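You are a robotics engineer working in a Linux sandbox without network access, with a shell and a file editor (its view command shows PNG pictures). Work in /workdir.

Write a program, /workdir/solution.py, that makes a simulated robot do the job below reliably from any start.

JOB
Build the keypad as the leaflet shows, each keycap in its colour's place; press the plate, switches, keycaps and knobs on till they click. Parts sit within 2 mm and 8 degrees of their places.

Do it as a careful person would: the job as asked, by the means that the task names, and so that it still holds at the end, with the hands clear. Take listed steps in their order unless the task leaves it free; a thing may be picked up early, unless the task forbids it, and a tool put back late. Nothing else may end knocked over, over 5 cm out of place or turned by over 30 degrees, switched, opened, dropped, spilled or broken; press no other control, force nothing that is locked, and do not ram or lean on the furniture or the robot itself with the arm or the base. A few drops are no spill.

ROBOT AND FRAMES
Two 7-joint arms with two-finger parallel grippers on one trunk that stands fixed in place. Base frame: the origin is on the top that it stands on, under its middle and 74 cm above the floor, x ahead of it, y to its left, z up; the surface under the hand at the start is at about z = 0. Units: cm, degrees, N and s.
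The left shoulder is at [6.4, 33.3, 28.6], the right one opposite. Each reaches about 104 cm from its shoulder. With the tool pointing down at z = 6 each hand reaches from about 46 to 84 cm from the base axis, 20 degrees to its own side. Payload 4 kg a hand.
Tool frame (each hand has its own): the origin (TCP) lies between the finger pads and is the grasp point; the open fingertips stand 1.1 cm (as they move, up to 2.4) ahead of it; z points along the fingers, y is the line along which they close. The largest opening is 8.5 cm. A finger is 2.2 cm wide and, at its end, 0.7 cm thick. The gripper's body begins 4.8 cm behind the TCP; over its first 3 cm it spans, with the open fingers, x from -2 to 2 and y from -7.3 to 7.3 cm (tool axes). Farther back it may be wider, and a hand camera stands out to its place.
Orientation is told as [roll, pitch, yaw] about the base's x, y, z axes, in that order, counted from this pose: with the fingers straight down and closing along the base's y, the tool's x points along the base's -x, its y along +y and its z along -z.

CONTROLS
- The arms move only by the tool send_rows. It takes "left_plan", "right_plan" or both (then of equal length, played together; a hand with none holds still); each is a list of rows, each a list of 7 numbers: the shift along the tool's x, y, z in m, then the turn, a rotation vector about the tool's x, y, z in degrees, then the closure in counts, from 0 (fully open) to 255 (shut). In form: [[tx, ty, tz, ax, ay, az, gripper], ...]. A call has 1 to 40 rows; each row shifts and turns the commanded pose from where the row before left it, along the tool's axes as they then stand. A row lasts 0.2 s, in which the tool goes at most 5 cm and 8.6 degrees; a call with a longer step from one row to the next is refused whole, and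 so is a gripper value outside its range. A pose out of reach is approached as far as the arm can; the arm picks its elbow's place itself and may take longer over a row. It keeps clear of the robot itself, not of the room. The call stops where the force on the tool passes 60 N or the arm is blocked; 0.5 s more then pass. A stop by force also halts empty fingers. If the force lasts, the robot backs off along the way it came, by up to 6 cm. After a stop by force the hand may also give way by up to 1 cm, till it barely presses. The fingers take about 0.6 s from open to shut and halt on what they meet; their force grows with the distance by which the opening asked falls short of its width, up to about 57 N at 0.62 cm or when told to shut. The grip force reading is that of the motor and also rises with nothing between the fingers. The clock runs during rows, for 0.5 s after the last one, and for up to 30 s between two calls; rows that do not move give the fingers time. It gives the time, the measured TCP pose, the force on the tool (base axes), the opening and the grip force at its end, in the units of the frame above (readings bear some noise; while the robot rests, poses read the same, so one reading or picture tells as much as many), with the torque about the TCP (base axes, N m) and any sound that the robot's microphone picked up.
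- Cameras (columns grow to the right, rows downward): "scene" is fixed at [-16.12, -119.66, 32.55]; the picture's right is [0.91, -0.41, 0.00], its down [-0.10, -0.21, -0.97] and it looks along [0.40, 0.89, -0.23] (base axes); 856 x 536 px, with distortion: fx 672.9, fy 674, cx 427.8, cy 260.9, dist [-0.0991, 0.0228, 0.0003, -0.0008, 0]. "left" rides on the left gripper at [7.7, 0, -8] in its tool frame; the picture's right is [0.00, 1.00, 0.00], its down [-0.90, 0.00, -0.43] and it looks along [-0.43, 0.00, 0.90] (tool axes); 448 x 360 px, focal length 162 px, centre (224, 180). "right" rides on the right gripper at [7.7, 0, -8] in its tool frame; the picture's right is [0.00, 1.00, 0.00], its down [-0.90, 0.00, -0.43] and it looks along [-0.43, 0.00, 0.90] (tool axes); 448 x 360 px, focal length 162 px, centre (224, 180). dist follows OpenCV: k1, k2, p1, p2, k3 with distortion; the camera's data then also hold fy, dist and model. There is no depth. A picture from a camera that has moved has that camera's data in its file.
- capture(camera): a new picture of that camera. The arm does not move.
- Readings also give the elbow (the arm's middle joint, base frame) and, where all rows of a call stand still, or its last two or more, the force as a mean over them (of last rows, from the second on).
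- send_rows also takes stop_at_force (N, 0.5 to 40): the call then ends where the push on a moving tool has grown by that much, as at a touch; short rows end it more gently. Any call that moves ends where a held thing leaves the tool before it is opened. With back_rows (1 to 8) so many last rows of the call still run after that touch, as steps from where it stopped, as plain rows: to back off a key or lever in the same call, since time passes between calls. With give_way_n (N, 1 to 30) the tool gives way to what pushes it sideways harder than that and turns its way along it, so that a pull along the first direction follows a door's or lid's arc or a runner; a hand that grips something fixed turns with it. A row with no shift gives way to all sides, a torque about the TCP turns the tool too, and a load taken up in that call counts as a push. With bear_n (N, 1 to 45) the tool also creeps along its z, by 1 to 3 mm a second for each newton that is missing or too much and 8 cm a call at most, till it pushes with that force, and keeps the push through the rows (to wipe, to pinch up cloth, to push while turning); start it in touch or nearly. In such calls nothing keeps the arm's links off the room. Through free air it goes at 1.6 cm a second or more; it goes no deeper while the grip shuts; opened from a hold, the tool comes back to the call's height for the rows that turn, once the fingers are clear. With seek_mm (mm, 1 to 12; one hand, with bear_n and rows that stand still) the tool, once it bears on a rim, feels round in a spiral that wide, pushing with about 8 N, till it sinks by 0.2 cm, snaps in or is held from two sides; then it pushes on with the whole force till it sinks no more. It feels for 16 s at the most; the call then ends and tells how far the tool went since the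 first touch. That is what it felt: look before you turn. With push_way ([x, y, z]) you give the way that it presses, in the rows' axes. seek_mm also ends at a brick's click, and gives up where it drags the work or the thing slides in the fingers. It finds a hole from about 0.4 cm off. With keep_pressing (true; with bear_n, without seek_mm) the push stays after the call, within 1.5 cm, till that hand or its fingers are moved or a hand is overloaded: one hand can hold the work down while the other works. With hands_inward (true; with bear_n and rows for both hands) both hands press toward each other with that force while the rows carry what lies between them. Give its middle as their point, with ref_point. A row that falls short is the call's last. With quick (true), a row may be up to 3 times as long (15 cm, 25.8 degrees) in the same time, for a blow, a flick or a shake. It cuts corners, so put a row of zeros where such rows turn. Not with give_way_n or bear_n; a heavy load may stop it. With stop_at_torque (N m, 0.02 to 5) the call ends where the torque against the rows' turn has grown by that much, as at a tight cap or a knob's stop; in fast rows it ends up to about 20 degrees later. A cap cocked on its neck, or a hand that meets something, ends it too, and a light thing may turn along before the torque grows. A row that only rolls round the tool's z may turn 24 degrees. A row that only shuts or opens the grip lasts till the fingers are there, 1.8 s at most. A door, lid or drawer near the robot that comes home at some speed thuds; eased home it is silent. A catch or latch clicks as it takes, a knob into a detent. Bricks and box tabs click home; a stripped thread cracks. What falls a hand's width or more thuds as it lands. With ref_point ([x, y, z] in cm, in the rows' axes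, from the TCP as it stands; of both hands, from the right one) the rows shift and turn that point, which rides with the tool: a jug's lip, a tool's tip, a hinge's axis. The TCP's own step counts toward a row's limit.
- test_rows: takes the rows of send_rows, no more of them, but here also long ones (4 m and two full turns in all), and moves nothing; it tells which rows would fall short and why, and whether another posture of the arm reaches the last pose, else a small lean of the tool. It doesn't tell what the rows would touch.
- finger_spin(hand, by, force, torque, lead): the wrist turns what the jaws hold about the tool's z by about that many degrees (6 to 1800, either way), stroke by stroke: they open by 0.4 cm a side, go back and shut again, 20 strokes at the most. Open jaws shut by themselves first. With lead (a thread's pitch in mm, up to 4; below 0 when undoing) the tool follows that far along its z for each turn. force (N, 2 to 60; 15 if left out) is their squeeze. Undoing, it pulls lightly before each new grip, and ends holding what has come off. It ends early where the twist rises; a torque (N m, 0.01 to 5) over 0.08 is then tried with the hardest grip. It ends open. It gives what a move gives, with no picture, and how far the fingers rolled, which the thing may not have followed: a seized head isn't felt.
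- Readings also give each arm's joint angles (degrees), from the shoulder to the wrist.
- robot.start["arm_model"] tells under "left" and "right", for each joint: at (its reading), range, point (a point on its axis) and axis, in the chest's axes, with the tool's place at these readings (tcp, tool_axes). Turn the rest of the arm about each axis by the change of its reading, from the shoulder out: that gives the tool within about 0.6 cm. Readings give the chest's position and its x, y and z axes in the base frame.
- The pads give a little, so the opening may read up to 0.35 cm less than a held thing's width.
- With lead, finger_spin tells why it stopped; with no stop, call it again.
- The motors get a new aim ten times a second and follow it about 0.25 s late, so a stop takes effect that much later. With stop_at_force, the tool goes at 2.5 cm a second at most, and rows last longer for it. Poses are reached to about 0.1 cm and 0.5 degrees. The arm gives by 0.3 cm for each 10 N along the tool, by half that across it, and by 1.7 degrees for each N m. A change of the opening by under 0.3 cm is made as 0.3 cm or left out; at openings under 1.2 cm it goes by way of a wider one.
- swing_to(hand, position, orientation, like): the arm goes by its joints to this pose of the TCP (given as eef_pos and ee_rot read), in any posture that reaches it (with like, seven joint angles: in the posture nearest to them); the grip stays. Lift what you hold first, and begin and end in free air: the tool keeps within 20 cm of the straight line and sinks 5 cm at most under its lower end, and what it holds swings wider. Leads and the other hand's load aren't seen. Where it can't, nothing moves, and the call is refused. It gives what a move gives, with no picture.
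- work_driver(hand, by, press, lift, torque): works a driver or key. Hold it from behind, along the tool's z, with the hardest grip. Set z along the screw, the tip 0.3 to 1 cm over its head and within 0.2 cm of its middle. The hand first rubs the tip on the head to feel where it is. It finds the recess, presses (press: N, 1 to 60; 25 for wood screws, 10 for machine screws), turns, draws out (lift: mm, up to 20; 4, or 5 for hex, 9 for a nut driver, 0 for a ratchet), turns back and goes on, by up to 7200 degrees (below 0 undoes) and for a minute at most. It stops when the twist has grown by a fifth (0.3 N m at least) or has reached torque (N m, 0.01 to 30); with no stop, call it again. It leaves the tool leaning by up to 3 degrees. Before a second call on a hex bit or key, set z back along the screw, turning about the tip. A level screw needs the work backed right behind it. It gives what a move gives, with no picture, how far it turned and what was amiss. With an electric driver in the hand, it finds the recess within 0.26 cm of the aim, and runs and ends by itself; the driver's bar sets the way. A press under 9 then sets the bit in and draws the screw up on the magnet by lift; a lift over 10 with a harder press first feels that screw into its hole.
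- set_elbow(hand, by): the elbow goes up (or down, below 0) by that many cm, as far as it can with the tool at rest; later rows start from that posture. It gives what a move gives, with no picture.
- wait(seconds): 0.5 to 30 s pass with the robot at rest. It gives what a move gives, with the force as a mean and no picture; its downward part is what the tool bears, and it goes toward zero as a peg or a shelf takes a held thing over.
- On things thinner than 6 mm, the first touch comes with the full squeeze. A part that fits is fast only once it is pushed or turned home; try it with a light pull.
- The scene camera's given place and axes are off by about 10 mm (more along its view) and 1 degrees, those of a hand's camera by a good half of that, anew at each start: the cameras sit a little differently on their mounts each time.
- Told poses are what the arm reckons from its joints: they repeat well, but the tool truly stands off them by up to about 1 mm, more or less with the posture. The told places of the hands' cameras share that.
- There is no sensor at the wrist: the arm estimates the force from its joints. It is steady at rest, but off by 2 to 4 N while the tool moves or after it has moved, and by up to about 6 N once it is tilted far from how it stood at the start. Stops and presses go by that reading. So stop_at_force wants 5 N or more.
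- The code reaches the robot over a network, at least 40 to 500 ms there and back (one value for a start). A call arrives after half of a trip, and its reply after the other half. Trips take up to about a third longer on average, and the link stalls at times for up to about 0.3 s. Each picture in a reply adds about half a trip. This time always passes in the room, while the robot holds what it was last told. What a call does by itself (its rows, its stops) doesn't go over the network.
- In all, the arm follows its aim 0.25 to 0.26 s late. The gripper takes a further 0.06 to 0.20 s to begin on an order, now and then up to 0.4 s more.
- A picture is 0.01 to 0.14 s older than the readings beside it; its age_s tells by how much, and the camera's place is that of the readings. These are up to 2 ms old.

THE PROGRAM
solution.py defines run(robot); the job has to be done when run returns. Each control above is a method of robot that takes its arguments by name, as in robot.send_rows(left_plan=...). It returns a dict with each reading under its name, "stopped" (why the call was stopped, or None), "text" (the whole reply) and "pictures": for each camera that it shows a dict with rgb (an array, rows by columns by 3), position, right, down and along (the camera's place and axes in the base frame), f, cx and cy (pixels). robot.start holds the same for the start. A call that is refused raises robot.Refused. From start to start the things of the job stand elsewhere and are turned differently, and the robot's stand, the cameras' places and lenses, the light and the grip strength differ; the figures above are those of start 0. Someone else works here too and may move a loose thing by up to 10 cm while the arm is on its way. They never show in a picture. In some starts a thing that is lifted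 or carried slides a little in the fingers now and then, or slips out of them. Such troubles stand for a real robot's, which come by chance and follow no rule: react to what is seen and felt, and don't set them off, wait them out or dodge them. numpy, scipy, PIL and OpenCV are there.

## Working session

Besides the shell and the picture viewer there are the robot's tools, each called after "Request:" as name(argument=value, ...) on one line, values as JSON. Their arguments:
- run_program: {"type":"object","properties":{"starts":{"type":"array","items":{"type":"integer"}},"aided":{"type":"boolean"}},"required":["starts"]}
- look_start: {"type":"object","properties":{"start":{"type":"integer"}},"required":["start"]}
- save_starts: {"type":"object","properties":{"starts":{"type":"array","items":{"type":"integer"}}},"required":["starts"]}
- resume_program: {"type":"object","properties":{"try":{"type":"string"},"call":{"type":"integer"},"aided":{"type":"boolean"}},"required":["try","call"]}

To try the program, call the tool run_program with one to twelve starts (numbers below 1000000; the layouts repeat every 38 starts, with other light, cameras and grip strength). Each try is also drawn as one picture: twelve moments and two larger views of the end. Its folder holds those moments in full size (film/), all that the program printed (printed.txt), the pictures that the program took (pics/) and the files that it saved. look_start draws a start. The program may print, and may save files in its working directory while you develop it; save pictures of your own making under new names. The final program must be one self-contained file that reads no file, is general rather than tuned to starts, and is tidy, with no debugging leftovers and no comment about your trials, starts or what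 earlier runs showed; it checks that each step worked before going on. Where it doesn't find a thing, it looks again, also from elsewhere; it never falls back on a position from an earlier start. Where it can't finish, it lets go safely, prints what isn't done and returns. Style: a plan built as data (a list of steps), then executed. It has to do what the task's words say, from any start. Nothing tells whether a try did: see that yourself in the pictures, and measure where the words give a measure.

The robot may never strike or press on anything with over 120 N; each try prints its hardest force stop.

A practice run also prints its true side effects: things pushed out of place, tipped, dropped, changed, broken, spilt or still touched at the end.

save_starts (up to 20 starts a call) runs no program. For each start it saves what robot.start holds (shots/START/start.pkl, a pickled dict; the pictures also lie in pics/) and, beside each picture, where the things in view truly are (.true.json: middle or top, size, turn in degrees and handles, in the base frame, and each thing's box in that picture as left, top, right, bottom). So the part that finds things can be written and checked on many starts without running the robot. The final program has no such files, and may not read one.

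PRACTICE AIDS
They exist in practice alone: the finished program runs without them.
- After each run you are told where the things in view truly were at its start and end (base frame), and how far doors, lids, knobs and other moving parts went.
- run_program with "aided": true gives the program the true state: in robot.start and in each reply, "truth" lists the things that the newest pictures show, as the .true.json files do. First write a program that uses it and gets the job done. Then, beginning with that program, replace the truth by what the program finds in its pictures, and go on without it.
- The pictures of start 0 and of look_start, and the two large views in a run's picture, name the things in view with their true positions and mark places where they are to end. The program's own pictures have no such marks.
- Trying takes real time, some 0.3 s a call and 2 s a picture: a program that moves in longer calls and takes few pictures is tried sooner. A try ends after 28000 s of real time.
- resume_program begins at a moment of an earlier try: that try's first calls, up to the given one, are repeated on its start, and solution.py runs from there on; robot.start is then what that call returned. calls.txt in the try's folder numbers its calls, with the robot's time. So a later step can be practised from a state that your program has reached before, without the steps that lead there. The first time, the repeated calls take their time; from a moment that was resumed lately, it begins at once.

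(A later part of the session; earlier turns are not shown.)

```bash
cd /workdir && cat src/60_grasps.py
```

```text
# ---------------------------------------------------------------- how to take a part, and where to bring it

CLEARANCE = 0.1         # the least gap between a pad and anything else
LEANS = range(-175, 181, 5)


def plane_grid(xs, zs):
    return np.stack(np.meshgrid(xs, zs), -1).reshape(-1, 2)


def pad_axes(lean):
    """The tool's x and z in the x-z plane of a part, as columns."""
    return facing(0, lean)[::2, ::2]


@dataclass(eq=False)
class Hold:
    """How the fingers take a kind of part. They close along the y of a frame that is the part's own, rolled."""
    width: float
    asked: float            # the opening that is asked of the fingers
    face: tuple             # the half length, bottom and top of the strip on each side on which a pad bears
    rolls: range
    home: float = 0.0       # its height over the case's underside, when it is fitted
    slack: float = 0.0      # how far over that the fingers may have to let it go
    caught: float = 0.0     # if it stops higher than that over its home, it has missed its seat
    rests: tuple = ()       # each tilt at which it lies still, with the tilts from which it falls to it

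    @functools.lru_cache(None)
    def grips(self, lean):
        """Where the middle of the fingertips may stand (x, z) with the tool at a lean, and the cost of each place."""
        half, low, high = self.face
        long = half > 2
        face = plane_grid(np.linspace(-half, half, 217 if long else 17), np.linspace(low, high, 5))
        tips = plane_grid(np.arange(-7, 7.1, 0.5) if long else np.arange(-1.6, 1.61, 0.1), np.arange(-1.3, 1.31, 0.05))
        local = (face - tips[:, None]) @ pad_axes(lean)
        covered = ramp(np.abs(local[..., 0]), 1.1, 0.98) * ramp(local[..., 1], 0, -0.12)
        share = covered.mean(1) * max(1, half / 1.1)
        off_centre = np.abs(covered @ face[:, 0] / (covered.sum(1) + 1e-9)) / half
        depth = -local[..., 1].min(1)
        good = share > 0.22
        return tips[good], (1.6 * (1 - np.sqrt(share)) + (1.5 if long else 0.5) * off_centre + 0.03 * depth)[good]

    def tool(self, lean, tips):
        """The tool's pose in the rolled frame."""
        R = facing(0, lean)
        return pose(np.array([tips[0], 0, tips[1]]) - R[:, 2] * tip_reach(self.width), R)


HOLDS = {
    CIRCUIT_BOARD: Hold(4.4, 4.0, (10.7, 0.0, BOARD_HEIGHT), range(90, 360, 180), CASE_HEIGHT, 0.22, 0.42),
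    PLATE: Hold(4.6, 4.2, (10.8, 0.15, PLATE_HEIGHT), range(90, 360, 180), CASE_HEIGHT + BOARD_HEIGHT, 0.02, 0.32),
    SWITCH: Hold(1.52, 1.3, (0.78, -0.095, -0.015), range(0, 360, 90), 1.975, 0.3, 0.7, (
        (31, (31, 20, 40)), (0, (0,)), (75, (75, 65, 82)), (110, (110, 100)), (136, (136,)))),
    KEYCAP: Hold(1.8, 1.2, (0.88, -0.5, 0.3), range(0, 360, 90), 3.08, 0.0, 0.32, (
        (0, (0, 15, 30, 40)), (93, (93, 80, 100)), (113, (113,)), (180, (180,)))),
    KNOB: Hold(2.0, 1.2, (0.3, -0.55, 0.55), range(0, 360, 15), 3.4, 0.0, 0.8, (
        (0, (0, 15, 28)), (90, (90, 78, 102)), (180, (180,))))}
ANYHOW = Hold(1.2, 0.8, (0.6, -0.3, 0.4), range(0, 360, 15))        # in a level frame, however a small part lies


class Section:
    """The room for the pads on both sides of a part, in the plane across their closing line."""

    STEP = 0.2
    OUTLINE = np.vstack([plane_grid(np.linspace(-1.1, 1.1, 9), [0]), plane_grid([-1.1, 1.1], -np.arange(0.3, 3.3, 0.3))])

    def __init__(self, frame, hold, opening, room):
        self.hold = hold
        self.low = -np.array([min(hold.face[0], 6) + 5.6, 5.0])
        xs, zs = (np.arange(low, -low + self.STEP, self.STEP) for low in self.low)
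        ys = np.linspace(hold.width / 2, opening / 2 + 0.75, 5)
        points = np.stack(np.meshgrid(xs, np.r_[ys, -ys], zs, indexing="ij"), -1)
        self.gaps = np.float32(room.distance(apply(frame, points), 0.6).min(1).T)

    @functools.lru_cache(256)
    def blocked(self, lean):
        """For each of the hold's grips at a lean: infinite where the pads have no room, else 0."""
        tips, _ = self.hold.grips(lean)
        if not len(tips):
            return np.zeros(0)
        outlines = tips[:, None] + self.OUTLINE @ pad_axes(lean).T
        return np.where(sample(self.gaps, (outlines - self.low) / self.STEP).min(1) >= CLEARANCE, 0, np.inf)


def hover(T, opening, blankets, load=NOTHING):
    """T, lifted over the blankets; the pads keep to their planes."""
    up = unit(Z - T[2, 1] * T[:3, 1])
    points = apply(T, np.vstack([finger_points(round(opening, 1)), palm_points(round(opening, 1)), load]))
    lift = max(1.5, (Bench.LYING + 0.6 - points[:, 2].min()) / up[2])
    while lift < 15 and blankets.gap(points + lift * up) < 0.55:
        lift += 0.25
    return shifted(T, lift * up)


def standing(kind, tilt):
    """The pose of a part that is tipped about its y and touches the level plane through the origin."""
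    R = turn(Y, tilt)
    return pose(-Z * (kind.points @ R[2]).min(), R)


@dataclass(eq=False)
class Goal:
    """Where the rolled frame may be let go: in the pose release on any of the sites. It then falls to the pose rest."""
    sites: list
    release: np.ndarray
    rest: np.ndarray            # None in the keypad
    section: Section
    costs: dict                 # of each lean that it allows


@dataclass
class Move:
    """A way to take a part and to bring it somewhere."""
    hand: Hand
    hold: Hold
    opening: float
    start: np.ndarray           # the part's pose, rolled to suit its goal
    grip: np.ndarray            # the tool's pose in the part's frame
    goal: np.ndarray
    rest: np.ndarray            # the pose in which it then lies; None in the keypad


class Planner:
    """Finds the moves that bring a loose part to its place in the keypad, by way of the bench where it has to."""

    CARES = ((1.05, 0.3), (0.6, 0.03))      # how much wider than a part the fingers open, and the berth of loose things

    def __init__(self, bench, hands, part, home):
        """hands are in the order of preference."""
        self.bench, self.hands, self.part, self.home, self.hold = bench, hands, part, home, HOLDS[part.kind]
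        self.blankets = Room(bench.blankets())
        ground = bench.ground(CLEARANCE * (part.kind is CIRCUIT_BOARD))     # so thin that the fingers need all of it
        self.rooms = {(hand, berth): Room(ground + bench.things(part, berth) + other.body(parked=True))
                      for hand, other in (hands, hands[::-1]) for _, berth in self.CARES}
        self.budget = 30        # of poses on the bench from which to plan on

    def workable(self, hand, T, opening, berth, spare=0.0):
        """Whether a hand can come down to T and stand there, with some of its reach to spare."""
        room, opening = self.rooms[hand, berth], round(opening, 1)
        if not Chain.SPAN[0] + spare < hand.chain.span(T) < Chain.SPAN[1] - spare:
            return False
        if room.gap(apply(T, palm_points(opening)), 0.3) < 0.25:
            return False
        q = hand.chain.solve(T)
        if q is None or hand.bulk_gap(T, q, room, opening) < 0.25:
            return False
        way = between(T, hover(T, opening, self.blankets), 0.8)
        postures = hand.chain.follow(q, way)
        return postures is not None and hand.chain.solve(way[-1]) is not None and all(
            hand.bulk_gap(A, posture, room, opening) > 0.2 and room.gap(apply(A, finger_points(opening))) > CLEARANCE / 2
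            for A, posture in zip(way, postures))

    def seats(self):
        """The goals in the keypad. The camera is on the upper side, so that it looks down along the part."""
        hold, room = self.hold, self.rooms[self.hands[0], self.CARES[1][1]]
        if self.part.kind.long:
            costs = {lean: 0.025 * abs(lean) for lean in range(-10, 31, 5)}
        else:
            costs = {lean: 0.012 * abs(lean - 22) for lean in range(0, 41, 5)}
        sites = [self.home @ pose(R=turn(Z, roll)) for roll in (range(0, 360, 30) if self.part.kind is KNOB else (90, 270))]
        return [Goal([site], np.eye(4), None, Section(shifted(site, Z * (hold.slack + CLEARANCE)), hold,
                                                      hold.width + 0.8, room), costs) for site in sites]

    def sites(self):
        """Level frames on free spots of the kit's board; first those in which the hand leans along the board."""
        spots = sorted(self.bench.spots(self.part), key=lambda spot: np.linalg.norm(spot - self.part.place))
        return [pose(spot, self.bench.kit[:3, :3] @ turn(Z, yaw)) for yaws in (
            (90, 270), (60, 120, 240, 300), (0, 180, 30, 150, 210, 330)) for spot in spots for yaw in yaws]

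    def stage(self, hold, release, rest, tilt, cost):
        """A goal on the kit's board, with the rolled frame tipped by tilt."""
        slants = {lean: (lean - tilt + 180) % 360 - 180 for lean in LEANS}
        return Goal(self.sites, release, rest, Section(release, hold, 3.0, Room([self.bench.top])),
                    {lean: cost + 0.004 * abs(slant) for lean, slant in slants.items() if -40 <= slant <= 60})

    def stages(self):
        """The goals on the kit's board; the more upright the part comes to lie, the better."""
        kind, goals = self.part.kind, []
        for (rest, tilts), sign, drop in itertools.product(self.hold.rests, (1, -1), (0.0, 0.2, 0.4)):
            goals += [self.stage(self.hold, shifted(standing(kind, sign * tilt), drop * Z), standing(kind, sign * rest),
                                 sign * tilt, 1.5 * (rest > 40) + 1.5 * (rest > 100) + 1.2 * drop + 0.008 * abs(tilt - rest))
                      for tilt in tilts if sign > 0 or 0 < tilt < 180]
        return goals

    def ideas(self, T, goals, play, berth):
        """The grips on the part in pose T that leave the pads room there and at a goal, with their costs."""
        hold, kind = goals[0].section.hold, self.part.kind
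        for roll in hold.rolls:
            frame = pose(T[:3, 3]) if hold is ANYHOW else T @ pose(R=turn(Z, heading(T[2, :2]) if kind is KNOB else 0))
            frame = frame @ pose(R=turn(Z, roll))
            if abs(frame[2, 1]) > 0.75:
                continue
            inner = inverse(frame) @ T if hold is ANYHOW or kind.long else np.eye(4)    # the part in the frame
            opening = play + (2 * np.abs(apply(inner, kind.points)[:, 1]).max() if hold is ANYHOW else hold.width)
            section = Section(frame, hold, opening, self.rooms[self.hands[0], berth])
            ends = [goal for goal in goals if not kind.long or goal.sites[0][:3, 0] @ frame[:3, 0] > 0]
            for lean in LEANS:
                slant = angle(frame[:3, :3] @ facing(0, lean)[:, 2], -Z)
                for goal in [goal for goal in ends if lean in goal.costs] if slant < 64 else ():
                    tips, costs = hold.grips(lean)
                    costs = costs + section.blocked(lean) + goal.section.blocked(lean)
                    if np.isfinite(costs).any():
                        grip = hold.tool(lean, tips[costs.argmin()])
                        failed = sum(np.all(np.less(apart(frame @ grip, old), (3, 20))) for old in self.part.failures)
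                        cost = costs.min() + goal.costs[lean] + 0.004 * slant + 0.6 * failed + 0.3 * opening
                        yield cost, opening, frame, inner, grip, goal

    def moves(self, T, goals):
        """The workable moves from pose T, the best first."""
        for play, berth in self.CARES:
            rated, takes, tried = [], {}, set()
            for (cost, *idea, grip, goal), hand in itertools.product(self.ideas(T, goals, play, berth), self.hands):
                if goal.rest is None:
                    cost += 0.04 * max(hand.chain.span(goal.sites[0] @ grip) - 66, 0)
                rated.append((cost + 0.1 * self.hands.index(hand), hand, *idea, grip, goal))
            for _, hand, opening, frame, inner, grip, goal in sorted(rated, key=lambda idea: idea[0]):
                key = (hand, *np.round(frame @ grip, 1).ravel())
                if key not in takes:
                    takes[key] = self.workable(hand, frame @ grip, opening, berth)
                for site in goal.sites if takes[key] else ():
                    end, rest = site @ goal.release, None if goal.rest is None else site @ goal.rest @ inner
                    key = (hand, rest is None or round(rest[2, 2], 1), *np.round(site[:3, 3]),
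                           *np.round((end @ grip)[:3, :3], 1).ravel())
                    if key not in tried and self.workable(hand, end @ grip, opening - play + 0.8, berth, 1.0):
                        yield Move(hand, goal.section.hold, opening, frame @ inner, inverse(inner) @ grip, end @ inner, rest)
                    tried.add(key)

    def fingertip_pose(self, hand, point):
        """A pose in which the lower edge of a hand's shut fingertips stands on a point of the keypad, or None."""
        options = []
        for yaw, lean in itertools.product((90, 270, 60, 120, 240, 300), (*range(10, 46, 5), *range(-45, -9, 5))):
            R = self.home[:3, :3] @ facing(yaw, lean)
            T = pose(point - R @ (-0.85 * np.sign(lean), 0, tip_reach(0)), R)
            options.append((abs(lean) + 0.3 * apart(T, hand.aim)[1] + 20 * bool(yaw % 90)
                            + 2 * max(hand.chain.span(T) - 66, 0), T))
        return next((T for _, T in sorted(options, key=lambda option: option[0])
                     if self.workable(hand, shifted(T, 0.3 * Z), 0.0, self.CARES[0][1], 0.5)), None)

    def direct(self, T):
        return next(self.moves(T, self.seats), None)

    def detours(self, T):
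        """The moves onto the kit's board: by the part's faces, else however the fingers can get at it."""
        yield from self.moves(T, self.stages)
        level = pose(Z * (T[2, 3] - apply(T, self.part.kind.points)[:, 2].min() + 0.1))
        yield from self.moves(T, [self.stage(ANYHOW, level, shifted(level, -0.1 * Z), 0, 0)])

    def first_move(self, T, depth=3):
        """The first move of a whole way from pose T into the keypad, or None."""
        move, hopeless = self.direct(T), []
        if move or not depth or self.part.kind.long:
            return move
        for move in self.detours(T):
            if any(np.all(np.less(apart(move.rest, other), (1, 10))) for other in hopeless):
                continue
            self.budget -= 1
            if self.first_move(move.rest, 0 if move.rest[2, 2] > 0.7 else depth - 1):
                return move
            hopeless.append(move.rest)
            if self.budget <= 0:
                break
        return None
```

```bash
cd /workdir && cat src/70_job.py
```

```text
# ---------------------------------------------------------------- looking round

LOOKOUTS = ((25, -43), (25, -25), (25, -62), (30, -5), (20, -45))
# Each hand's views of its half of the kit, as (x, y, distance, the heading of its camera) in the kit's frame
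SURVEYS = {
    "right": [(7.3, y, 20, 0) for y in (-32, -17, -2, 13)]
    + [(6.3, y, 15, yaw) for y, yaw in ((13, 90), (11, 180), (7, 270), (-11, 270), (-13, 180), (-9, 90))]
    + [(-5.7, y, 20, 90) for y in (-2, -17, -32)],
    "left": [(-5.7, y, 20, 180) for y in (41, 27, 13)]
    + [(6.3, y, 15, yaw) for y, yaw in ((10, 180), (10, 270), (13, 340), (14, 90), (13, 20))]
    + [(8.3, y, 20, 0) for y in (27, 41)]}
SLANTS = ((0, 0, 1), (-0.3, 0.35, 1), (0.2, -0.4, 1))       # from where it looks, each time that it looks again


def toward(way, yaw=None):
    """Rates views by how near they come from a direction, and with the camera toward a heading."""
    return lambda ways, stances: 1.5 * degrees_of(ways @ unit(way)) + (
        0 if yaw is None else 0.6 * degrees_of(stances[:, :, 0] @ turn(Z, yaw) @ X))


def afresh(shots, place):
    """Rates views by how well they look down aslant on a place, from another side than shots."""
    used = [unit(shot.camera[:3, 3] - place) for shot in shots]
    return lambda ways, stances: 1.2 * np.maximum(np.abs(degrees_of(ways[:, 2]) - 37) - 8, 0) + sum(
        70 * np.exp(-(degrees_of(ways @ way) / 42) ** 2) for way in used)


def endwise(axis):
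    """Rates views by how well they show either end of a thing."""
    return lambda ways, stances: 2 * np.maximum(degrees_of(np.abs(ways @ axis)), 42)


class Scout:
    """Moves the hands round the bench and finds the parts on it. One hand works while the other is parked."""

    def __init__(self, robot):
        self.hands = [Hand(robot, "right", pose((14, -68, 26), facing(0))),
                      Hand(robot, "left", pose((29, 17, 26), facing(90)))]      # the working one first
        self.bench = Bench([hand.chain.shoulder for hand in self.hands])

    def air(self, hand, without=None, parked=False):
        """The room in which a hand travels."""
        other = self.hands[hand is self.hands[0]]
        return Room(self.bench.ground() + self.bench.things(without) + self.bench.blankets() + other.body(parked))

    def park(self, hand):
        if hand.miss(hand.park) > 3:
            hand.travel(self.air(hand), hand.park)

    def use(self, hand):
        if hand is not self.hands[0]:
            self.hands.reverse()
        self.park(self.hands[1])

    def look(self, target, distance, cost, hands=None, part=None):
        """A picture of target by the hand that gets the best view, or None."""
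        views = [(rating + 30 * self.hands.index(hand), hand, T) for hand in hands or self.hands
                 for rating, T in itertools.islice(hand.viewpoints(
                     target, distance, cost, self.air(hand, parked=True), self.bench.blinds(part)), 6)]
        for _, hand, T in sorted(views, key=lambda view: view[0]):
            try:
                self.use(hand)
                hand.travel(self.air(hand), T)
                hand.grip(Hand.WIDE)
                return Shot(hand)
            except Refusal:
                continue
            except Trouble as trouble:
                print("on the way to a view:", trouble)
                break
        return None

    def survey(self, hand, slant):
        shots = [self.look(apply(self.bench.kit, (x, y, 1)), distance, toward(np.add(slant, 0.015 * x * X), yaw), [hand])
                 for x, y, distance, yaw in SURVEYS[hand.name]]
        return [shot for shot in shots if shot]

    def find_kit(self):
        """The rough poses of the long parts."""
        for x, y in LOOKOUTS:
            shot = self.look(np.array([x, y, 0.0]), 36, toward(Z))
            poses = {kind.name: shot and spot_long_part(kind.name, shot, kind.level) for kind in (CASE, CIRCUIT_BOARD, PLATE)}
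            if all(T is not None for T in poses.values()):
                return poses
        raise Trouble("the kit isn't to be seen")

    def get_to_know(self):
        """Finds the kit, how the cameras sit, the leaflet and the parts. Gives the keycaps' colours in their order."""
        for hand in self.hands:
            x, y, z = hand.aim[:3, 3]
            hand.line(pose((min(x, 33), y, max(z, 26)), hand.aim[:3, :3]), 3.0)
        poses, doubt, shots = self.find_kit(), spread((1, 1, 0.04), (0.1, 0.1, 2)), []
        for slant in SLANTS:
            sure = True
            for hand in sorted(self.hands, key=lambda hand: hand.name, reverse=True):
                self.bench.lay_out(poses)
                shots += self.survey(hand, slant)
                poses, sightings = calibrate(hand, [shot for shot in shots if shot.hand is hand], poses,
                                             dict.fromkeys(poses, doubt))
                doubt, sure = spread((0.07, 0.07, 0.04), 0.1), sure and len(sightings) >= 5
            self.bench.lay_out(poses)
            foot = self.bench.map_out(shots)
            colours = foot is not None and read_colours(shots, foot)
            if sure and colours:
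                self.bench.take_stock(shots)
                return colours
        raise Trouble("the kit or the leaflet can't be made out")

    def search_round(self, place):
        """Takes stock of what lies round a place."""
        shots = []
        for x, y in ((1, 1), (-1, 1), (-1, -1), (1, -1), (0, 0)):
            shots.append(self.look(np.r_[place[:2] + 3 * np.array([x, y]), 1.5], 19, toward((0.25 * x, 0.25 * y, 1))))
        self.bench.take_stock([shot for shot in shots if shot])

    def search_all(self, slant):
        self.bench.take_stock([shot for hand in list(self.hands) for shot in self.survey(hand, slant)])

    def sight_long(self, part, guess, doubt, shot):
        """What a picture tells of a long part that may be hidden in places, or None."""
        hiding = Room([solid for other in self.bench.built() + self.bench.loose
                       if other.kind and other.kind is not part.kind and other.place[2] > guess[2, 3] - 0.1
                       for solid in other.solids(0.05)])
        sighting = sight_rims(shot, part.kind.name, guess, doubt, lambda points: hiding.hides(shot.camera[:3, 3], points, 0))
        return sighting if sighting.match > 0.5 else None

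    def sight_keypad(self, shot):
        """The keypad's pose, as the topmost of its long parts shows in a picture."""
        top = self.bench.topmost()
        for doubt in (spread((0.15, 0.15, 0.04), (0.1, 0.2, 0.5)), spread((0.5, 0.5, 0.04), (0.1, 0.2, 1.5))):
            guess = self.bench.keypad @ top.pose
            sighting = shot and self.sight_long(top, guess, doubt, shot)
            self.bench.astray = not sighting
            if sighting:
                T = fuse([sighting], guess, doubt) @ inverse(top.pose)
                self.bench.keypad = pose(np.r_[T[:2, 3], CASE.level], turn(Z, heading(T[:3, 0])))
                return T
        raise Trouble("the keypad isn't where it should be")

    def find_keypad(self):
        """Looks for the keypad from high above, and then from near."""
        top, shot = self.bench.topmost(), self.look(self.bench.keypad[:3, 3], 34, toward(Z))
        T = shot and spot_long_part(top.kind.name, shot, CASE.level + top.place[2])
        if T is not None and np.linalg.norm((T - self.bench.keypad)[:2, 3]) > 0.7:
            self.bench.keypad = T @ inverse(top.pose)
        self.sight_keypad(self.look(apply(self.bench.keypad, 2.5 * Z), 18, toward(Z)))

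    def inspect_long(self, part):
        """The pose of a long part, as two new pictures show it, or None."""
        guess, doubt = part.pose, spread((0.3, 0.3, 0.2), (1, 1, 1.5))
        for again in (False, True):
            if again:
                shot = self.look(part.place, 34, toward(Z), part=part)
                guess, doubt = shot and spot_long_part(part.kind.name, shot, 1.6), spread((1, 1, 0.6), (2, 4, 2))
                if guess is None:
                    break
            shots = [self.look(apply(guess, (0, y, 0.5)), 16, toward(Z), part=part) for y in (4, -4)]
            sightings = [find_rims(shot, part.kind.name, guess, doubt) for shot in shots if shot]
            if sightings and sightings[-1].match > 0.5:
                last = sightings[-1].pose
                return fuse([s for s in sightings if s.match > 0.5 and apart(s.pose, last)[0] < 0.4], guess, doubt)
        return None

    def inspect_small(self, part):
        """The small part at a place, as new pictures from near show it, or None."""
        room, shots, found = self.bench.blinds(part), [], None
        for _ in range(3):
            shot = self.look(part.place, 12, afresh(shots, part.place), self.hands[:1] if shots else None, part)
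            shots += [shot] if shot else []
            if len(shots) > 1:
                colours = {part.colour, main_hue(shots, part.place)} - {None}
                options = [(SWITCH, None), (KNOB, None)] + [(KEYCAP, colour) for colour in sorted(colours)]
                found = recognise(options, part.place, shots[-2:], room, 6, part.kind)
            if found:
                break
        if found and found.kind is KNOB:
            if not socket_end(found.pose, shots):
                shots += filter(None, [self.look(found.place, 12, endwise(found.pose[:3, 2]), part=part)])
            if socket_end(found.pose, shots) < 0:
                found.pose = found.pose @ pose(R=turn(X, 180))
        return found

    def inspect(self, part):
        """Looks closely at a loose part and corrects what is known of it. Tells whether it is there."""
        if part.long:
            T = self.inspect_long(part)
            if T is None:
                raise Trouble(f"the {part.kind.name} isn't to be seen")
            part.pose = T
            return True
        found = self.inspect_small(part)
        if found:
            part.kind, part.colour, part.pose = found.kind, found.colour, self.bench.settled(found.kind, found.pose)
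            return True
        self.bench.loose.remove(part)
        if part.kind:
            self.search_round(part.place)
        return False


# ---------------------------------------------------------------- the job

@dataclass
class Step:
    """One part, and its place along the keypad."""
    kind: object
    along: float = 0.0
    colour: str = None

    @property
    def home(self):
        return pose((0, self.along, HOLDS[self.kind].home))

    def __str__(self):
        return " ".join(filter(None, (self.colour, self.kind.name, f"at {self.along:+.1f}" * bool(self.along))))


def leaflet_steps(colours):
    return ([Step(CIRCUIT_BOARD), Step(PLATE)] + [Step(SWITCH, y) for y in KEYS]
            + [Step(KEYCAP, y, colour) for y, colour in zip(KEYS, colours)] + [Step(KNOB, y) for y in SHAFTS])


class Builder(Scout):
    """Fits the parts."""

    ATTEMPTS = 12       # of moves for one part

    def __init__(self, robot):
        super().__init__(robot)
        self.steps = leaflet_steps([None] * len(KEYS))      # what is still to do
        self.held = None        # the part in the working hand, and the move that took it
        self.heard = 0          # the clicks before this step
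        self.slants = []        # the searches of the whole bench that are left for this step
        self.ruled_out = []     # what was looked at for this step, and is something else

    @property
    def clicked(self):
        return sum(hand.clicks for hand in self.hands) > self.heard

    def above(self, hand, T):
        return hover(T, hand.opening, Room(self.bench.blankets()), hand.load)

    def surplus(self, part):
        """Whether more such parts are known than are needed, so that one of them must be something else."""
        return sum(alike(part, other) for other in self.bench.loose) > sum(alike(part, step) for step in self.steps)

    def suitable(self, step):
        """Yields the parts for a step, each just looked at. Where it knows none, it searches for them."""
        home, seen = (self.bench.keypad @ step.home)[:3, 3], []
        while len(seen) < 30:
            parts = [part for part in self.bench.loose if part not in seen + self.ruled_out
                     and (alike(part, step) or not step.kind.long and self.surplus(part))]
            if parts:
                part = min(parts, key=lambda part: (
                    not alike(part, step), part.colour != step.colour, part.kind is None,
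                    np.linalg.norm(part.place - home) > 2.5, len(part.failures) > 1, part.tilt > 40, -part.place[1]))
                seen.append(part)
                if self.inspect(part) and alike(part, step):
                    yield part
                else:
                    self.ruled_out.append(part)
            elif self.slants and not any(alike(part, step) for part in self.bench.loose):
                self.search_all(self.slants.pop(0))
                self.ruled_out, seen = [], []
            else:
                break

    def sits(self, part, step, height=None):
        """Whether a part lies in its seat, so low that only a press is missing."""
        home = self.bench.keypad @ step.home
        if part.long:
            ends = apply(inverse(home) @ part.pose, [10 * Y, -10 * Y])
            return (np.abs(np.abs(ends[:, :2]) - 10 * Y[:2]).max() < 0.3
                    and ends[:, 2].max() < (height or 0.3 + 0.1 * (part.kind is PLATE)))
        off = difference(part.kind.symmetric(part.pose, home), home)
        return (np.linalg.norm(off[:2]) < 0.3 and off[2] < (height or HOLDS[part.kind].caught + 0.15)
                and np.degrees(np.linalg.norm(off[3:])) < 18)

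    def measure(self, part, guess, doubt, shot, shifts=(0,), least=2.2):
        """The pose of a part near a guess, in one picture. It may also stand higher by one of the shifts."""
        if part.long:
            sightings = [self.sight_long(part, shifted(guess, shift * Z), doubt, shot) for shift in shifts]
            if any(sightings):
                return fuse([max(filter(None, sightings), key=lambda s: s.match)], guess, doubt)
        else:
            room = self.bench.blinds(part)
            fits = [refine(part.kind, part.colour, [shot], guess, doubt, room, shifted(guess, shift * Z))
                    for shift in shifts]
            fit = max(fits, key=lambda fit: fit.score + 0.3 * (fit is fits[0]))
            if fit.score > least:
                return fit.pose
        raise Trouble(f"the {part.kind.name} isn't where it should be")

    def take(self, part, move):
        hand, name = move.hand, part.kind.name
        self.use(hand)
        part.pose, part.presses = move.start, 0
        T = part.pose @ move.grip
        part.failures.append(T)
        hand.grip(move.opening)
        hand.travel(self.air(hand), self.above(hand, T), T)
        doubt = spread((0.12, 0.12, 0.03), (0.3, 0.3, 0.5) if part.long else (1, 1, 2.5))
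        seen = self.measure(part, part.pose, doubt, Shot(hand))
        if apart(seen, part.pose)[0] > 0.35:
            raise Trouble(f"the {name} has moved")
        part.pose = seen
        T = part.pose @ move.grip
        hand.reach(self.above(hand, T), 0.1)
        if hand.feel(T, 8, 0.3):
            if hand.miss(T) > 0.25:
                raise Trouble(f"the fingers meet something by the {name}")
        elif hand.miss(T) > 0.1:
            hand.reach(T, 0.1)
        grip = inverse(part.pose) @ hand.pose
        hand.grip(move.hold.asked)
        if not move.hold.asked + 0.07 < hand.opening < max(move.opening - 0.3, move.hold.width + 0.3):
            raise Trouble(f"the fingers miss the {name}")
        grip[:3, 3] -= grip[:3, 1] * (grip[:3, 1] @ (grip[:3, 3] - move.grip[:3, 3]))      # they have centred it
        self.held, move.grip = (part, move), grip
        hand.load = apply(inverse(grip), part.kind.points)
        hand.line(self.above(hand, shifted(hand.aim, 0.3 * Z)), 1.0)

    def let_go(self, hand):
        """Opens the fingers and lifts them clear."""
        hand.grip(hand.opening + 0.85)
        self.held, hand.load = None, NOTHING
        hand.line(self.above(hand, hand.aim), 1.0)

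    def lay_down(self, part, move, goal):
        hand, T = move.hand, goal @ move.grip
        hand.travel(self.air(hand, part), self.above(hand, T), T)
        hand.feel(T, 6, 0.3)
        self.let_go(hand)

    def aim_at_seat(self, part, move, seat):
        """Holds a part beside the keypad and measures both in one picture. Gives the part's pose at home."""
        hand, T = move.hand, self.bench.keypad @ seat @ move.grip
        over, aside = self.above(hand, T), self.bench.keypad[:3, 0] * (6.0 if part.long else 4.5)
        try:
            hand.travel(self.air(hand, part), hand.chain.within(shifted(over, aside)), over, T)
        except Refusal:
            hand.travel(self.air(hand, part), hand.chain.within(shifted(over, -aside)), over, T)
        shot, axes, guess = Shot(hand), np.kron(np.eye(2), hand.pose[:3, :3]), hand.pose @ inverse(move.grip)
        play = (spread((0.2, 0.05, 0.1), (2, 3, 0.3)) if part.long else
                spread((0.05, 0.03, 0.05), (3 if part.kind is SWITCH else 1.5, 3, 1)))
        doubt = axes @ play @ axes.T + spread((0, 0, 0.13), 0)        # a part that slides, slides down
        part.pose = self.measure(part, guess, doubt, shot, (0, -0.3, 0.25), 1.2)
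        if part.kind is KNOB:
            part.pose = KNOB.symmetric(part.pose, guess)
        move.grip = inverse(part.pose) @ hand.pose
        hand.load = apply(inverse(move.grip), part.kind.points)
        return self.sight_keypad(shot) @ seat

    def insert(self, part, move):
        """Sets a held part into its seat."""
        hand, hold, seat = move.hand, move.hold, inverse(self.bench.keypad) @ move.goal

        def caught():
            return (hand.pose @ inverse(move.grip))[2, 3] - home[2, 3] <= hold.caught or self.clicked

        for _ in range(3 if part.long else 1):
            home = self.aim_at_seat(part, move, seat)
            T = home @ move.grip
            hand.line(self.above(hand, T))
            hand.reach(shifted(T, Z * (hold.caught + 0.65)), 0.06)
            hand.feel(shifted(T, -0.05 * Z), 6, 0.12)
            if not caught() and part.kind is not SWITCH:
                hand.bear(10, seek_mm=3)
                hand.ease()
            if caught():
                part.pose = shifted(home, Z * 0.2 * (part.kind in (SWITCH, PLATE)))
                return
            hand.line(self.above(hand, hand.aim), 1.0)
        raise Trouble(f"the {part.kind.name} doesn't go in")

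    def press(self, hand, sideways):
        """Presses down, harder each time, until a part clicks or the arm's give turns too much of it sideways."""
        before = hand.force
        for force in (10, 16, 23, 31, 38, 45):
            if self.clicked or np.linalg.norm((hand.force - before)[:2]) > sideways or hand.bear(force):
                break
        hand.ease()

    def press_with_fingertips(self, part, step):
        """The nearer arm is the stiffer one and does the hard pressing; a switch is light enough for either."""
        planner = Planner(self.bench, self.hands, part, self.bench.keypad @ step.home)
        top = apply(part.pose, Z * part.kind.points[:, 2].max())
        by_distance = sorted(self.hands, key=lambda hand: np.linalg.norm(top - hand.chain.shoulder))
        for hand in list(self.hands) if part.kind is SWITCH else by_distance:
            T = None if self.clicked else planner.fingertip_pose(hand, top)
            if T is not None:
                self.use(hand)
                hand.grip(0)
                hand.travel(self.air(hand), self.above(hand, T), T)
                hand.reach(shifted(T, 0.7 * Z), 0.08)
                hand.feel(shifted(T, -0.4 * Z), 6, 0.15)
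                self.press(hand, 20 if hand is by_distance[0] else 7)
                hand.line(self.above(hand, hand.aim), 1.0)

    def mount(self, part, move, step):
        """Takes a part to the keypad and lets it go there. A keycap or knob is pressed on while it is held."""
        hand = move.hand
        self.insert(part, move)
        if part.kind in (KEYCAP, KNOB):
            self.press(hand, 6)
        self.let_go(hand)
        hand.grip(max(hand.opening, 4.0))
        shot = Shot(hand)
        if part.long:
            part.pose = self.measure(part, part.pose, spread((0.1, 0.1, 0.25), (2, 2, 0.5)), shot)
        else:
            self.sight_keypad(shot)
            part.pose = self.measure(part, part.pose, spread(0.1, 5), shot)
        if not self.sits(part, step):
            raise Trouble(f"the {part.kind.name} doesn't sit right")

    def put_back(self, part, move):
        """Lays a held part where it lay; failing that, it sets it down where the hand is."""
        hand = move.hand
        try:
            hand.line(self.above(hand, shifted(hand.aim, 0.3 * Z)), 1.0)
            self.lay_down(part, move, move.start)
            part.pose = move.start
        except Trouble:
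            if self.held and hand.opening > move.hold.asked + 0.07:
                hand.feel(shifted(hand.aim, -Z * apply(hand.aim, hand.load)[:, 2].min()), 6, 0.3)

    def recover(self):
        """Gets the working hand clear and empty."""
        hand = self.hands[0]
        hand.ease()
        if self.held:
            hand.send([hand.aim])
            if hand.opening > self.held[1].hold.asked + 0.07:
                self.put_back(*self.held)
        if self.held:
            part, move = self.held
            part.pose = pose(np.r_[(hand.pose @ inverse(move.grip))[:2, 3], move.start[2, 3]], move.start[:3, :3])
        tips = apply(hand.pose, finger_points(round(hand.opening, 1)))
        if self.held or Room(self.bench.blankets()).gap(tips) < 0.3:
            self.let_go(hand)

    def advance(self, step):
        """Makes one move toward a step. Gives the part once it is fitted."""
        blocked = False
        if self.bench.astray:
            self.find_keypad()
        for part in self.suitable(step):
            if part.presses > 1 and self.sits(part, step, 0.12):
                return part
            if part.presses > 1 or not self.sits(part, step):
                move = Planner(self.bench, self.hands, part, self.bench.keypad @ step.home).first_move(part.pose)
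                if move is None:
                    blocked = True
                    continue
                self.take(part, move)
                if move.rest is not None:
                    self.lay_down(part, move, move.goal)
                    part.pose = move.rest
                    part.failures.clear()
                    return None
                self.mount(part, move, step)
            if part.kind is not CIRCUIT_BOARD and not self.clicked:
                self.press_with_fingertips(part, step)
                if not self.clicked:
                    part.presses += 1
                    raise Trouble(f"the {part.kind.name} doesn't click")
            return part
        raise Trouble(f"no hand gets at the {step.kind.name}" if blocked else f"the {step.kind.name} isn't to be found")

    def fit(self, step):
        """Does a step, or raises Trouble."""
        self.heard, self.slants, self.ruled_out = sum(hand.clicks for hand in self.hands), list(SLANTS), []
        for _ in range(self.ATTEMPTS):
            try:
                part = self.advance(step)
            except Trouble as trouble:
                print(f"{step}: {trouble}")
                with contextlib.suppress(Trouble):
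                    self.recover()
                continue
            if part:
                self.bench.loose.remove(part)
                self.bench.fitted.append(Part(part.kind, part.colour, step.home))
                return
        raise Trouble(f"the {step} can't be fitted")

    def build(self):
        self.steps = leaflet_steps(self.get_to_know())
        while self.steps:
            self.fit(self.steps[0])
            del self.steps[0]

    def withdraw(self):
        """Lets go and takes both hands clear of the work."""
        with contextlib.suppress(Trouble):
            self.recover()
        for hand in self.hands:
            with contextlib.suppress(Trouble):
                self.park(hand)


def run(robot):
    builder = Builder(robot)
    try:
        builder.build()
    except Trouble as trouble:
        print(trouble)
    builder.withdraw()
    print("not done: " + ", ".join(map(str, builder.steps)) if builder.steps else "the keypad is built")
```

```bash
cd /workdir && cat src/z_debug.py d2.py lg ed.py t25.py
```

```text
# ================= development log only
import pickle, time, traceback
np.set_printoptions(precision=2, suppress=True, linewidth=220)
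class D:
    f = None; calls = 0; t = 0; truth = []; depth = 0; shots = []; tag = ''; last = None; reply = None
NAMES = {'switch': 'key switch', 'keycap': 'square keycap', 'knob': 'encoder knob', 'plate': 'switch plate', 'circuit board': 'keypad circuit board', 'case': 'keypad case'}
def log(*a):
    print('%4d %6.1f' % (D.calls, D.t), ' ' * D.depth, *a, file=D.f, flush=True)
def tf(T):
    return '%s y%.0f l%.0f s%.0f' % (T[:3, 3], heading(T[:3, 0]), np.degrees(np.arcsin(np.clip(T[2, 0], -1, 1))), np.degrees(np.arcsin(np.clip(T[2, 1], -1, 1))))
def pf(kind, T):
    s = '%s t%.0f y%.0f' % (T[:3, 3], angle(T[:3, 2], Z), heading(T[:3, 0]))
    if kind is None: return s
    c = apply(T, Z * (kind.points[:, 2].max() + kind.points[:, 2].min()) / 2)
    C = [t for t in D.truth if t['name'] == NAMES[kind.name]]
    if C:
        t = min(C, key=lambda t: np.linalg.norm(c - t['centre']))
        s += ' TRUE err %s t%s y%s' % (c - t['centre'], t.get('tilt'), t.get('yaw'))
    return s
class Spy:
    def __init__(s, r): s.r = r; s.start = r.start; s.Refused = r.Refused
    def __getattr__(s, n):
        def call(**k):
            try: r = getattr(s.r, n)(**k)
            except s.Refused as e: log('! REFUSED', n, str(e)[:200]); raise
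            D.calls += 1; D.t = r.get('t', D.t); D.reply = r
            if n == 'capture':
                D.truth = r.get('truth') or []; D.last = {k: v for k, v in r['pictures'][k['camera']].items() if k != 'rgb'}
            h = [l for l in r['text'].splitlines() if l.startswith('heard') or 'first touch' in l or 'short' in l]
            if h or r.get('stopped'): log('!', n, (r.get('stopped') or '')[:110], *[l[:160] for l in h if not l.startswith('stopped')])
            return r
        return call
def wrap(cls, name, before=None, after=None):
    old = getattr(cls, name)
    def new(self, *a, **k):
        if before: log(name, before(self, *a, **k))
        D.depth += 1; c = time.process_time()
        try: r = old(self, *a, **k)
        except Trouble as e:
            if not getattr(e, 'logged', 0): log('TROUBLE in', name, e, D.fit if name == 'measure' else ''); e.logged = 1
            raise
        finally: D.depth -= 1
        if after:
            s = after(self, r, *a, **k)
            if s is not None: log(name, '=', s, '(%.0fs)' % (time.process_time() - c) if time.process_time() - c > 4 else '')
        return r
    setattr(cls, name, new)
def shot_after(s, r, hand):
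    D.shots.append(dict(call=D.calls, cam=hand.name, pic=D.last, truth=D.truth, pose=hand.pose, opening=hand.opening, mount=hand.mount, calibrated=hand.calibrated, tag=D.tag)); s.call = D.calls
wrap(Shot, '__init__', None, shot_after)
def mv(m):
    if m is None: return 'none'
    return '%s%s open %.1f %s -> %s %s' % (m.hand.name, '*' * (m.hold is ANYHOW), m.opening, tf(m.start @ m.grip), tf(m.goal @ m.grip), 'SEAT' if m.rest is None else 'release %.0f rest %.0f' % (angle(m.goal[:3, 2], Z), angle(m.rest[:3, 2], Z)))
def setag(t): D.tag = t; return t
wrap(Builder, 'fit', lambda s, st: '=========== ' + str(st), lambda s, r, st: r)
wrap(Scout, 'get_to_know', None, lambda s, r: '%s keypad %s mounts %s' % (r, tf(s.bench.keypad), [h.mount[:3, 3] for h in s.hands]))
wrap(Bench, 'take_stock', None, lambda s, r, sh: ' '.join('%s%s%s' % (p.colour or (p.kind.name[:2] if p.kind else ''), '' if p.kind else '?', np.r_[p.place[:2].round(), round(p.tilt)].astype(int)) for p in s.loose))
wrap(Bench, 'map_out', None, lambda s, r, sh: None if r is None else r[:3, 3])
wrap(Scout, 'look', None, lambda s, r, *a, **k: 'NO VIEW of %s' % a[0] if r is None else None)
wrap(Scout, 'inspect', lambda s, p: setag('inspect %s %s' % (p.kind and p.kind.name, p.place)), lambda s, r, p: '%s %s %s' % (r, s.hands[0].name, pf(p.kind, p.pose)))
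wrap(Scout, 'search_round', lambda s, p: setag('search %s' % p)); wrap(Scout, 'search_all', lambda s, p: setag('search all'))
wrap(Builder, 'take', lambda s, p, m: setag('take') and mv(m), lambda s, r, p, m: 'opening %.2f' % m.hand.opening)
def boxes(room): return [(b.pose, b.half, b.radius) for b in room.things]
def rec(s, p, g, d, sh, *a):
    D.shots[-1].setdefault('measures', []).append(dict(kind=p.kind.name, colour=p.colour, guess=g, doubt=d, blinds=boxes(s.bench.blinds(p)), keypad=s.bench.keypad, fitted=[(f.kind.name, f.pose) for f in s.bench.fitted])); D.best = -9
_measure = Builder.measure
def measure(s, *a):
    rec(s, *a); return _measure(s, *a)
Builder.measure = measure
wrap(Builder, 'measure', None, lambda s, r, p, g, *a: '%s | moved %s | %s' % (pf(p.kind, r), (difference(r, g) * (1, 1, 1, 57, 57, 57)).round(2), D.fit))
wrap(Scout, 'find_keypad', lambda s: ''); wrap(Scout, 'sight_keypad', None, lambda s, r, sh: '%s y%.2f %s' % (r[:3, 3], heading(r[:3, 0]), D.fit))
wrap(Builder, 'aim_at_seat', lambda s, *a: setag('beside')); wrap(Builder, 'lay_down', lambda s, p, m, g: g[:3, 3]); wrap(Builder, 'insert'); wrap(Builder, 'mount')
wrap(Builder, 'recover', lambda s: ''); wrap(Builder, 'press_with_fingertips', lambda s, *a: ''); wrap(Builder, 'advance')
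wrap(Builder, 'let_go', lambda s, h: setag('let go'))
def hs(h): return 'F %s w %.2f' % (h.force.round(1), h.opening)
wrap(Hand, 'feel', None, lambda h, r, T, *a: '%s off %s %s' % (r, difference(h.pose, T)[:3], hs(h)))
wrap(Hand, 'reach', None, lambda h, r, T, *a: 'off %s' % (difference(h.pose, T) * (1, 1, 1, 57, 57, 57)) if h.miss(T) > a[0] else None)
wrap(Hand, 'bear', None, lambda h, r, f, **k: '%s %s tip %s %s' % (f, k, apply(h.pose, Z * tip_reach(h.opening)), hs(h)))
wrap(Hand, 'detour', None, lambda h, r, *a: r and len(r))
wrap(Hand, 'swing', None, lambda h, r, q: 'POSTURE OFF %s' % np.degrees(h.q - q).round() if np.abs(h.q - q).max() > .2 else None)
wrap(Hand, 'travel', None, lambda h, r, room, T, *a: 'OFF %s' % difference(h.pose, T)[:3] if h.miss(T) > 0.5 else None)
wrap(Hand, 'route', None, lambda h, r, room, T, *a: 'NONE to %s' % tf(T) if r is None else None)
_refine, _rims, _run, _print = refine, sight_rims, run, print
D.fit = ''; D.best = -9
def refine(*a, **k):
    r = _refine(*a, **k)
    if r.score > D.best: D.fit, D.best = 'gains %s' % r.gains.mean(0).round(1), r.score
    return r
def sight_rims(*a, **k):
    r = _rims(*a, **k); D.fit = 'match %.2f' % r.match; return r
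def run(robot):
    D.f = open('log.txt', 'w'); t0 = time.time()
    try: _run(Spy(robot))
    except Exception: traceback.print_exc(file=D.f); print(traceback.format_exc()[-600:])
    finally:
        pickle.dump(D.shots, open('shots.pkl', 'wb')); D.f.flush()
        print('calls', D.calls, 'shots', len(D.shots), 'sim', round(D.t), 'cpu', round(time.process_time()), 'real', round(time.time() - t0))
import pickle,time,glob,sys
for f in sorted(glob.glob('src/[0-9][0-9]_*.py')): exec(compile(open(f).read(),f,'exec'))
np.set_printoptions(precision=2,suppress=True,linewidth=200)
class FH:
    def picture(s): return s.pic
class Run:
    """shots of a run, by call number in log.txt"""
    def __init__(s,name):
        s.dir=glob.glob('runs/*%s'%name)[-1]; s.S=pickle.load(open(s.dir+'/shots.pkl','rb'))
        P=sorted([p for p in glob.glob(s.dir+'/pics/*.png') if not p.split('/')[-1].startswith('000')],key=lambda p:int(p.split('/')[-1].split('_')[0]))
        assert len(P)==len(s.S),(len(P),len(s.S))
        for d,p in zip(s.S,P): d['png']=p
        s.final={n:[d['mount'] for d in s.S if d['cam']==n][-1] for n in('left','right')}
    def rec(s,call): return [d for d in s.S if d['call']<=call][-1]
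    def shot(s,call):
        d=s.rec(call) if not isinstance(call,dict) else call
        h=FH(); h.name=d['cam']; h.pose=d['pose']; h.opening=d['opening']; h.mount=s.final[h.name]; h.calibrated=d['calibrated']
        h.pic=dict(d['pic'],rgb=cv2.imread(d['png'])[:,:,::-1]); sh=Shot(h); h.calibrated=True; sh.call=d['call']; sh.truth=d['truth']; sh.tag=d['tag']; return sh
def montage(ims,n):
    h,w=ims[0].shape[:2]; rows=(len(ims)+n-1)//n
    W=np.zeros((rows*h,n*w,3),np.uint8)
    for i,im in enumerate(ims): W[i//n*h:(i//n+1)*h,i%n*w:(i%n+1)*w]=im
    return W
def bgr(shot,k=1): return cv2.resize((shot.rgb[:,:,::-1]*255).astype(np.uint8),None,fx=k,fy=k,interpolation=cv2.INTER_CUBIC)
def overlay(kind,shot,T,size=56,k=3,lines=True):
    p=Patch(shot,T[:3,3],size); im=cv2.resize((p.rgb[:,:,::-1]*(.4+.6*p.free[...,None])*255).astype(np.uint8),None,fx=k,fy=k,interpolation=cv2.INTER_CUBIC)
    if not lines: return im
    L=kind.drawn(inverse(p.camera)@T,p.lens,size,k); e=np.zeros(L.shape,bool); e[1:]|=L[1:]!=L[:-1]; e[:,1:]|=L[:,1:]!=L[:,:-1]
    if kind.sides>4:
        B=np.array([0]+[np.flatnonzero(kind.facet==f)[0]//kind.sides+1 for f in range(1,len(kind.paints))])[L]; e[:]=0; e[1:]|=B[1:]!=B[:-1]; e[:,1:]|=B[:,1:]!=B[:,:-1]
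    im[e]=(im[e]*.5+np.array([255,255,0])*.5).astype(np.uint8)
    return im
def rimview(shot,name,T,k=3,blind=lambda p:np.zeros(len(p),bool)):
    im=bgr(shot,k); E=rim_edges(shot,T,RIMS[name],2,blind)
    if E:
        for p,n,o,c in zip(shot.project(E[0]),*E[1:]):
            cv2.circle(im,tuple(np.round((p+.5)*k-.5).astype(int).tolist()),2,(0,255,0) if abs(o)<.7 and c>.2 else (0,0,255) if c>.2 else (255,0,255),-1)
    return im
def deg(d): return d*np.array([1,1,1,57.3,57.3,57.3])
def tilt_of(T): return angle(T[:3,2],Z)
#!/bin/bash
# ./lg run from_call to_call
awk -v a=$2 -v b=$3 '$1>=a && $1<=b' runs/*$1/log.txt | grep -v "the force on the tool changed\|let_go\|aim_at_seat\|bear = 1.5\|inspect inspect\|fit = " | sed 's/TRUE //; s/  */ /g; s/\[ /[/g' | cut -c1-${4:-170}
def sub(p, old, new, count=1):
    p = 'src/' + p; s = open(p).read()
    assert s.count(old) >= 1, ('NOT FOUND', p, old[:70])
    assert count != 1 or s.count(old) == 1, ('MANY', p, old[:70])
    open(p, 'w').write(s.replace(old, new))
def between(p, a, b, new):
    """replaces from the start of a up to (not including) b"""
    p = 'src/' + p; s = open(p).read(); i = s.index(a); j = s.index(b, i) if b else len(s)
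    open(p, 'w').write(s[:i] + new + s[j:])
from dev import *
import json
from multiprocessing import Pool
cv2.setNumThreads(1)
class R: pass
PARKS={'left':pose((29,17,26),facing(90)),'right':pose((14,-68,26),facing(0))}
def world(st):
    r=R(); r.start=pickle.load(open('shots/%d/start.pkl'%st,'rb'))
    hands=[Hand(r,n,PARKS[n]) for n in('right','left')]
    b=Bench([h.chain.shoulder for h in hands]); dy=5 if st==33 else 0
    b.lay_out({'case':pose((21.7,-43+dy,1)),'circuit board':pose((31.3,-30.4+dy,2.2)),'plate':pose((31.3,-55.6+dy,2.2))})
    T={}
    for f in glob.glob('shots/%d/pics/*.true.json'%st):
        d=json.load(open(f))
        for t in (d if isinstance(d,list) else d['things']): T[t['name'],tuple(t['centre'])]=t
    lf=([t for t in T.values() if t['name']=='keypad leaflet']+[{'centre':(0,-43.3+dy)}])[0]
    b.leaflet=leaflet_solids(pose((35.4,lf['centre'][1],0)),.3)
    K=pose((0,dy,0))
    b.others=[b.others[0],*around(b.kit,Carving.LOW,Carving.HIGH,CLUTTER),Box(K,(15.2,-92,0),(31.5,-79.2,7.8))]
    rng=np.random.default_rng(st); board=Room([b.top]+b.board+b.fixtures)
    for t in T.values():
        if t['name'] in KINDS:
            k=KINDS[t['name']]; c=np.array(t['centre']); tilt=t.get('tilt',0) or 0
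            opts=[pose(c,turn(Z,t['yaw']+a)@turn(X,tilt)@turn(Z,ro)) for a in(0,90,180,270) for ro in((0,) if tilt in(0,31,75,90,93,107,113,118,136,180) else (0,15,30,45,60,75))]
            g=np.array([board.gap(apply(P,k.points)) for P in opts]); ok=np.flatnonzero(g>min(g.max()-.05,-.15))
            P=opts[rng.choice(ok)]
            if k is KNOB: P=level_roll(P)
            b.loose.append(Part(k,None,P))
    return b,hands
def level_roll(P):
    return P@pose(R=turn(Z,heading(P[2,:2]))) if abs(P[2,2])<.99 else P
def desc(m):
    a=m.start@m.grip; g=m.goal@m.grip
    f=lambda T:'y%d l%d s%d'%(heading(T[:3,0]),np.degrees(np.arcsin(T[2,0])),np.degrees(np.arcsin(T[2,1])))
    return '%s o%.1f [%s]->[%s]%s'%(m.hand.name[0]+'*'*(m.hold is ANYHOW),m.opening,f(a),f(g),'' if m.rest is None else ' at %s rel %d rest %d drop %.1f'%(m.rest[:2,3].round(),tilt_of(m.goal),tilt_of(m.rest),apply(m.goal,KK[0].points)[:,2].min()-1))
KK=[None]
def job(st):
    b,hands=world(st); o=[]; t0=time.time(); ntr=0; rng=np.random.default_rng(st)
    steps=[(CIRCUIT_BOARD,0),(PLATE,0)]+[(SWITCH,y) for y in KEYS]+[(KEYCAP,y) for y in KEYS]+[(KNOB,y) for y in SHAFTS]
    for kind,y in steps:
        KK[0]=kind
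        local=pose((0,y,HOLDS[kind].home)); C=[p for p in b.loose if p.kind is kind]
        if kind is KEYCAP and C: C=[C[rng.integers(len(C))]]
        if C:
            t=time.time(); PL=[Planner(b,hands,p,b.keypad@local) for p in sorted(C,key=lambda p:p.tilt)]
            pl=next((pl for pl in PL if pl.direct(pl.part.pose)),None) or next((pl for pl in PL if pl.first_move(pl.part.pose)),None)
            if pl is None: o.append('  FAIL %s %s'%(kind.name,[(p.place.round(1).tolist(),round(p.tilt)) for p in C])); p=C[0]
            else:
                p=pl.part; line='  %s %s tilt %d y%.0f: '%(kind.name[:6],p.place[:2].round(1),p.tilt,y); n=0
                while 1:
                    m=Planner(b,hands,p,b.keypad@local).first_move(p.pose)
                    if m is None or n>4: line+='LOST'; break
                    line+=desc(m)+' | '
                    if m.rest is None: break
                    p.pose=m.rest; n+=1
                ntr+=n
                if V or n>1 or 'LOST' in line or '*' in line or time.time()-t>15: o.append(line+'%.0fs'%(time.time()-t))
            b.loose.remove(p)
        b.fitted.append(Part(kind,None,local))
    return '\n'.join(['%d: transfers %d, %.0fs'%(st,ntr,time.time()-t0)]+o)
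V=sys.argv[1]=='v'
if __name__=='__main__':
    for r in Pool(2).imap(job,[int(a) for a in sys.argv[2:]] or range(38)): print(r,flush=True)
```

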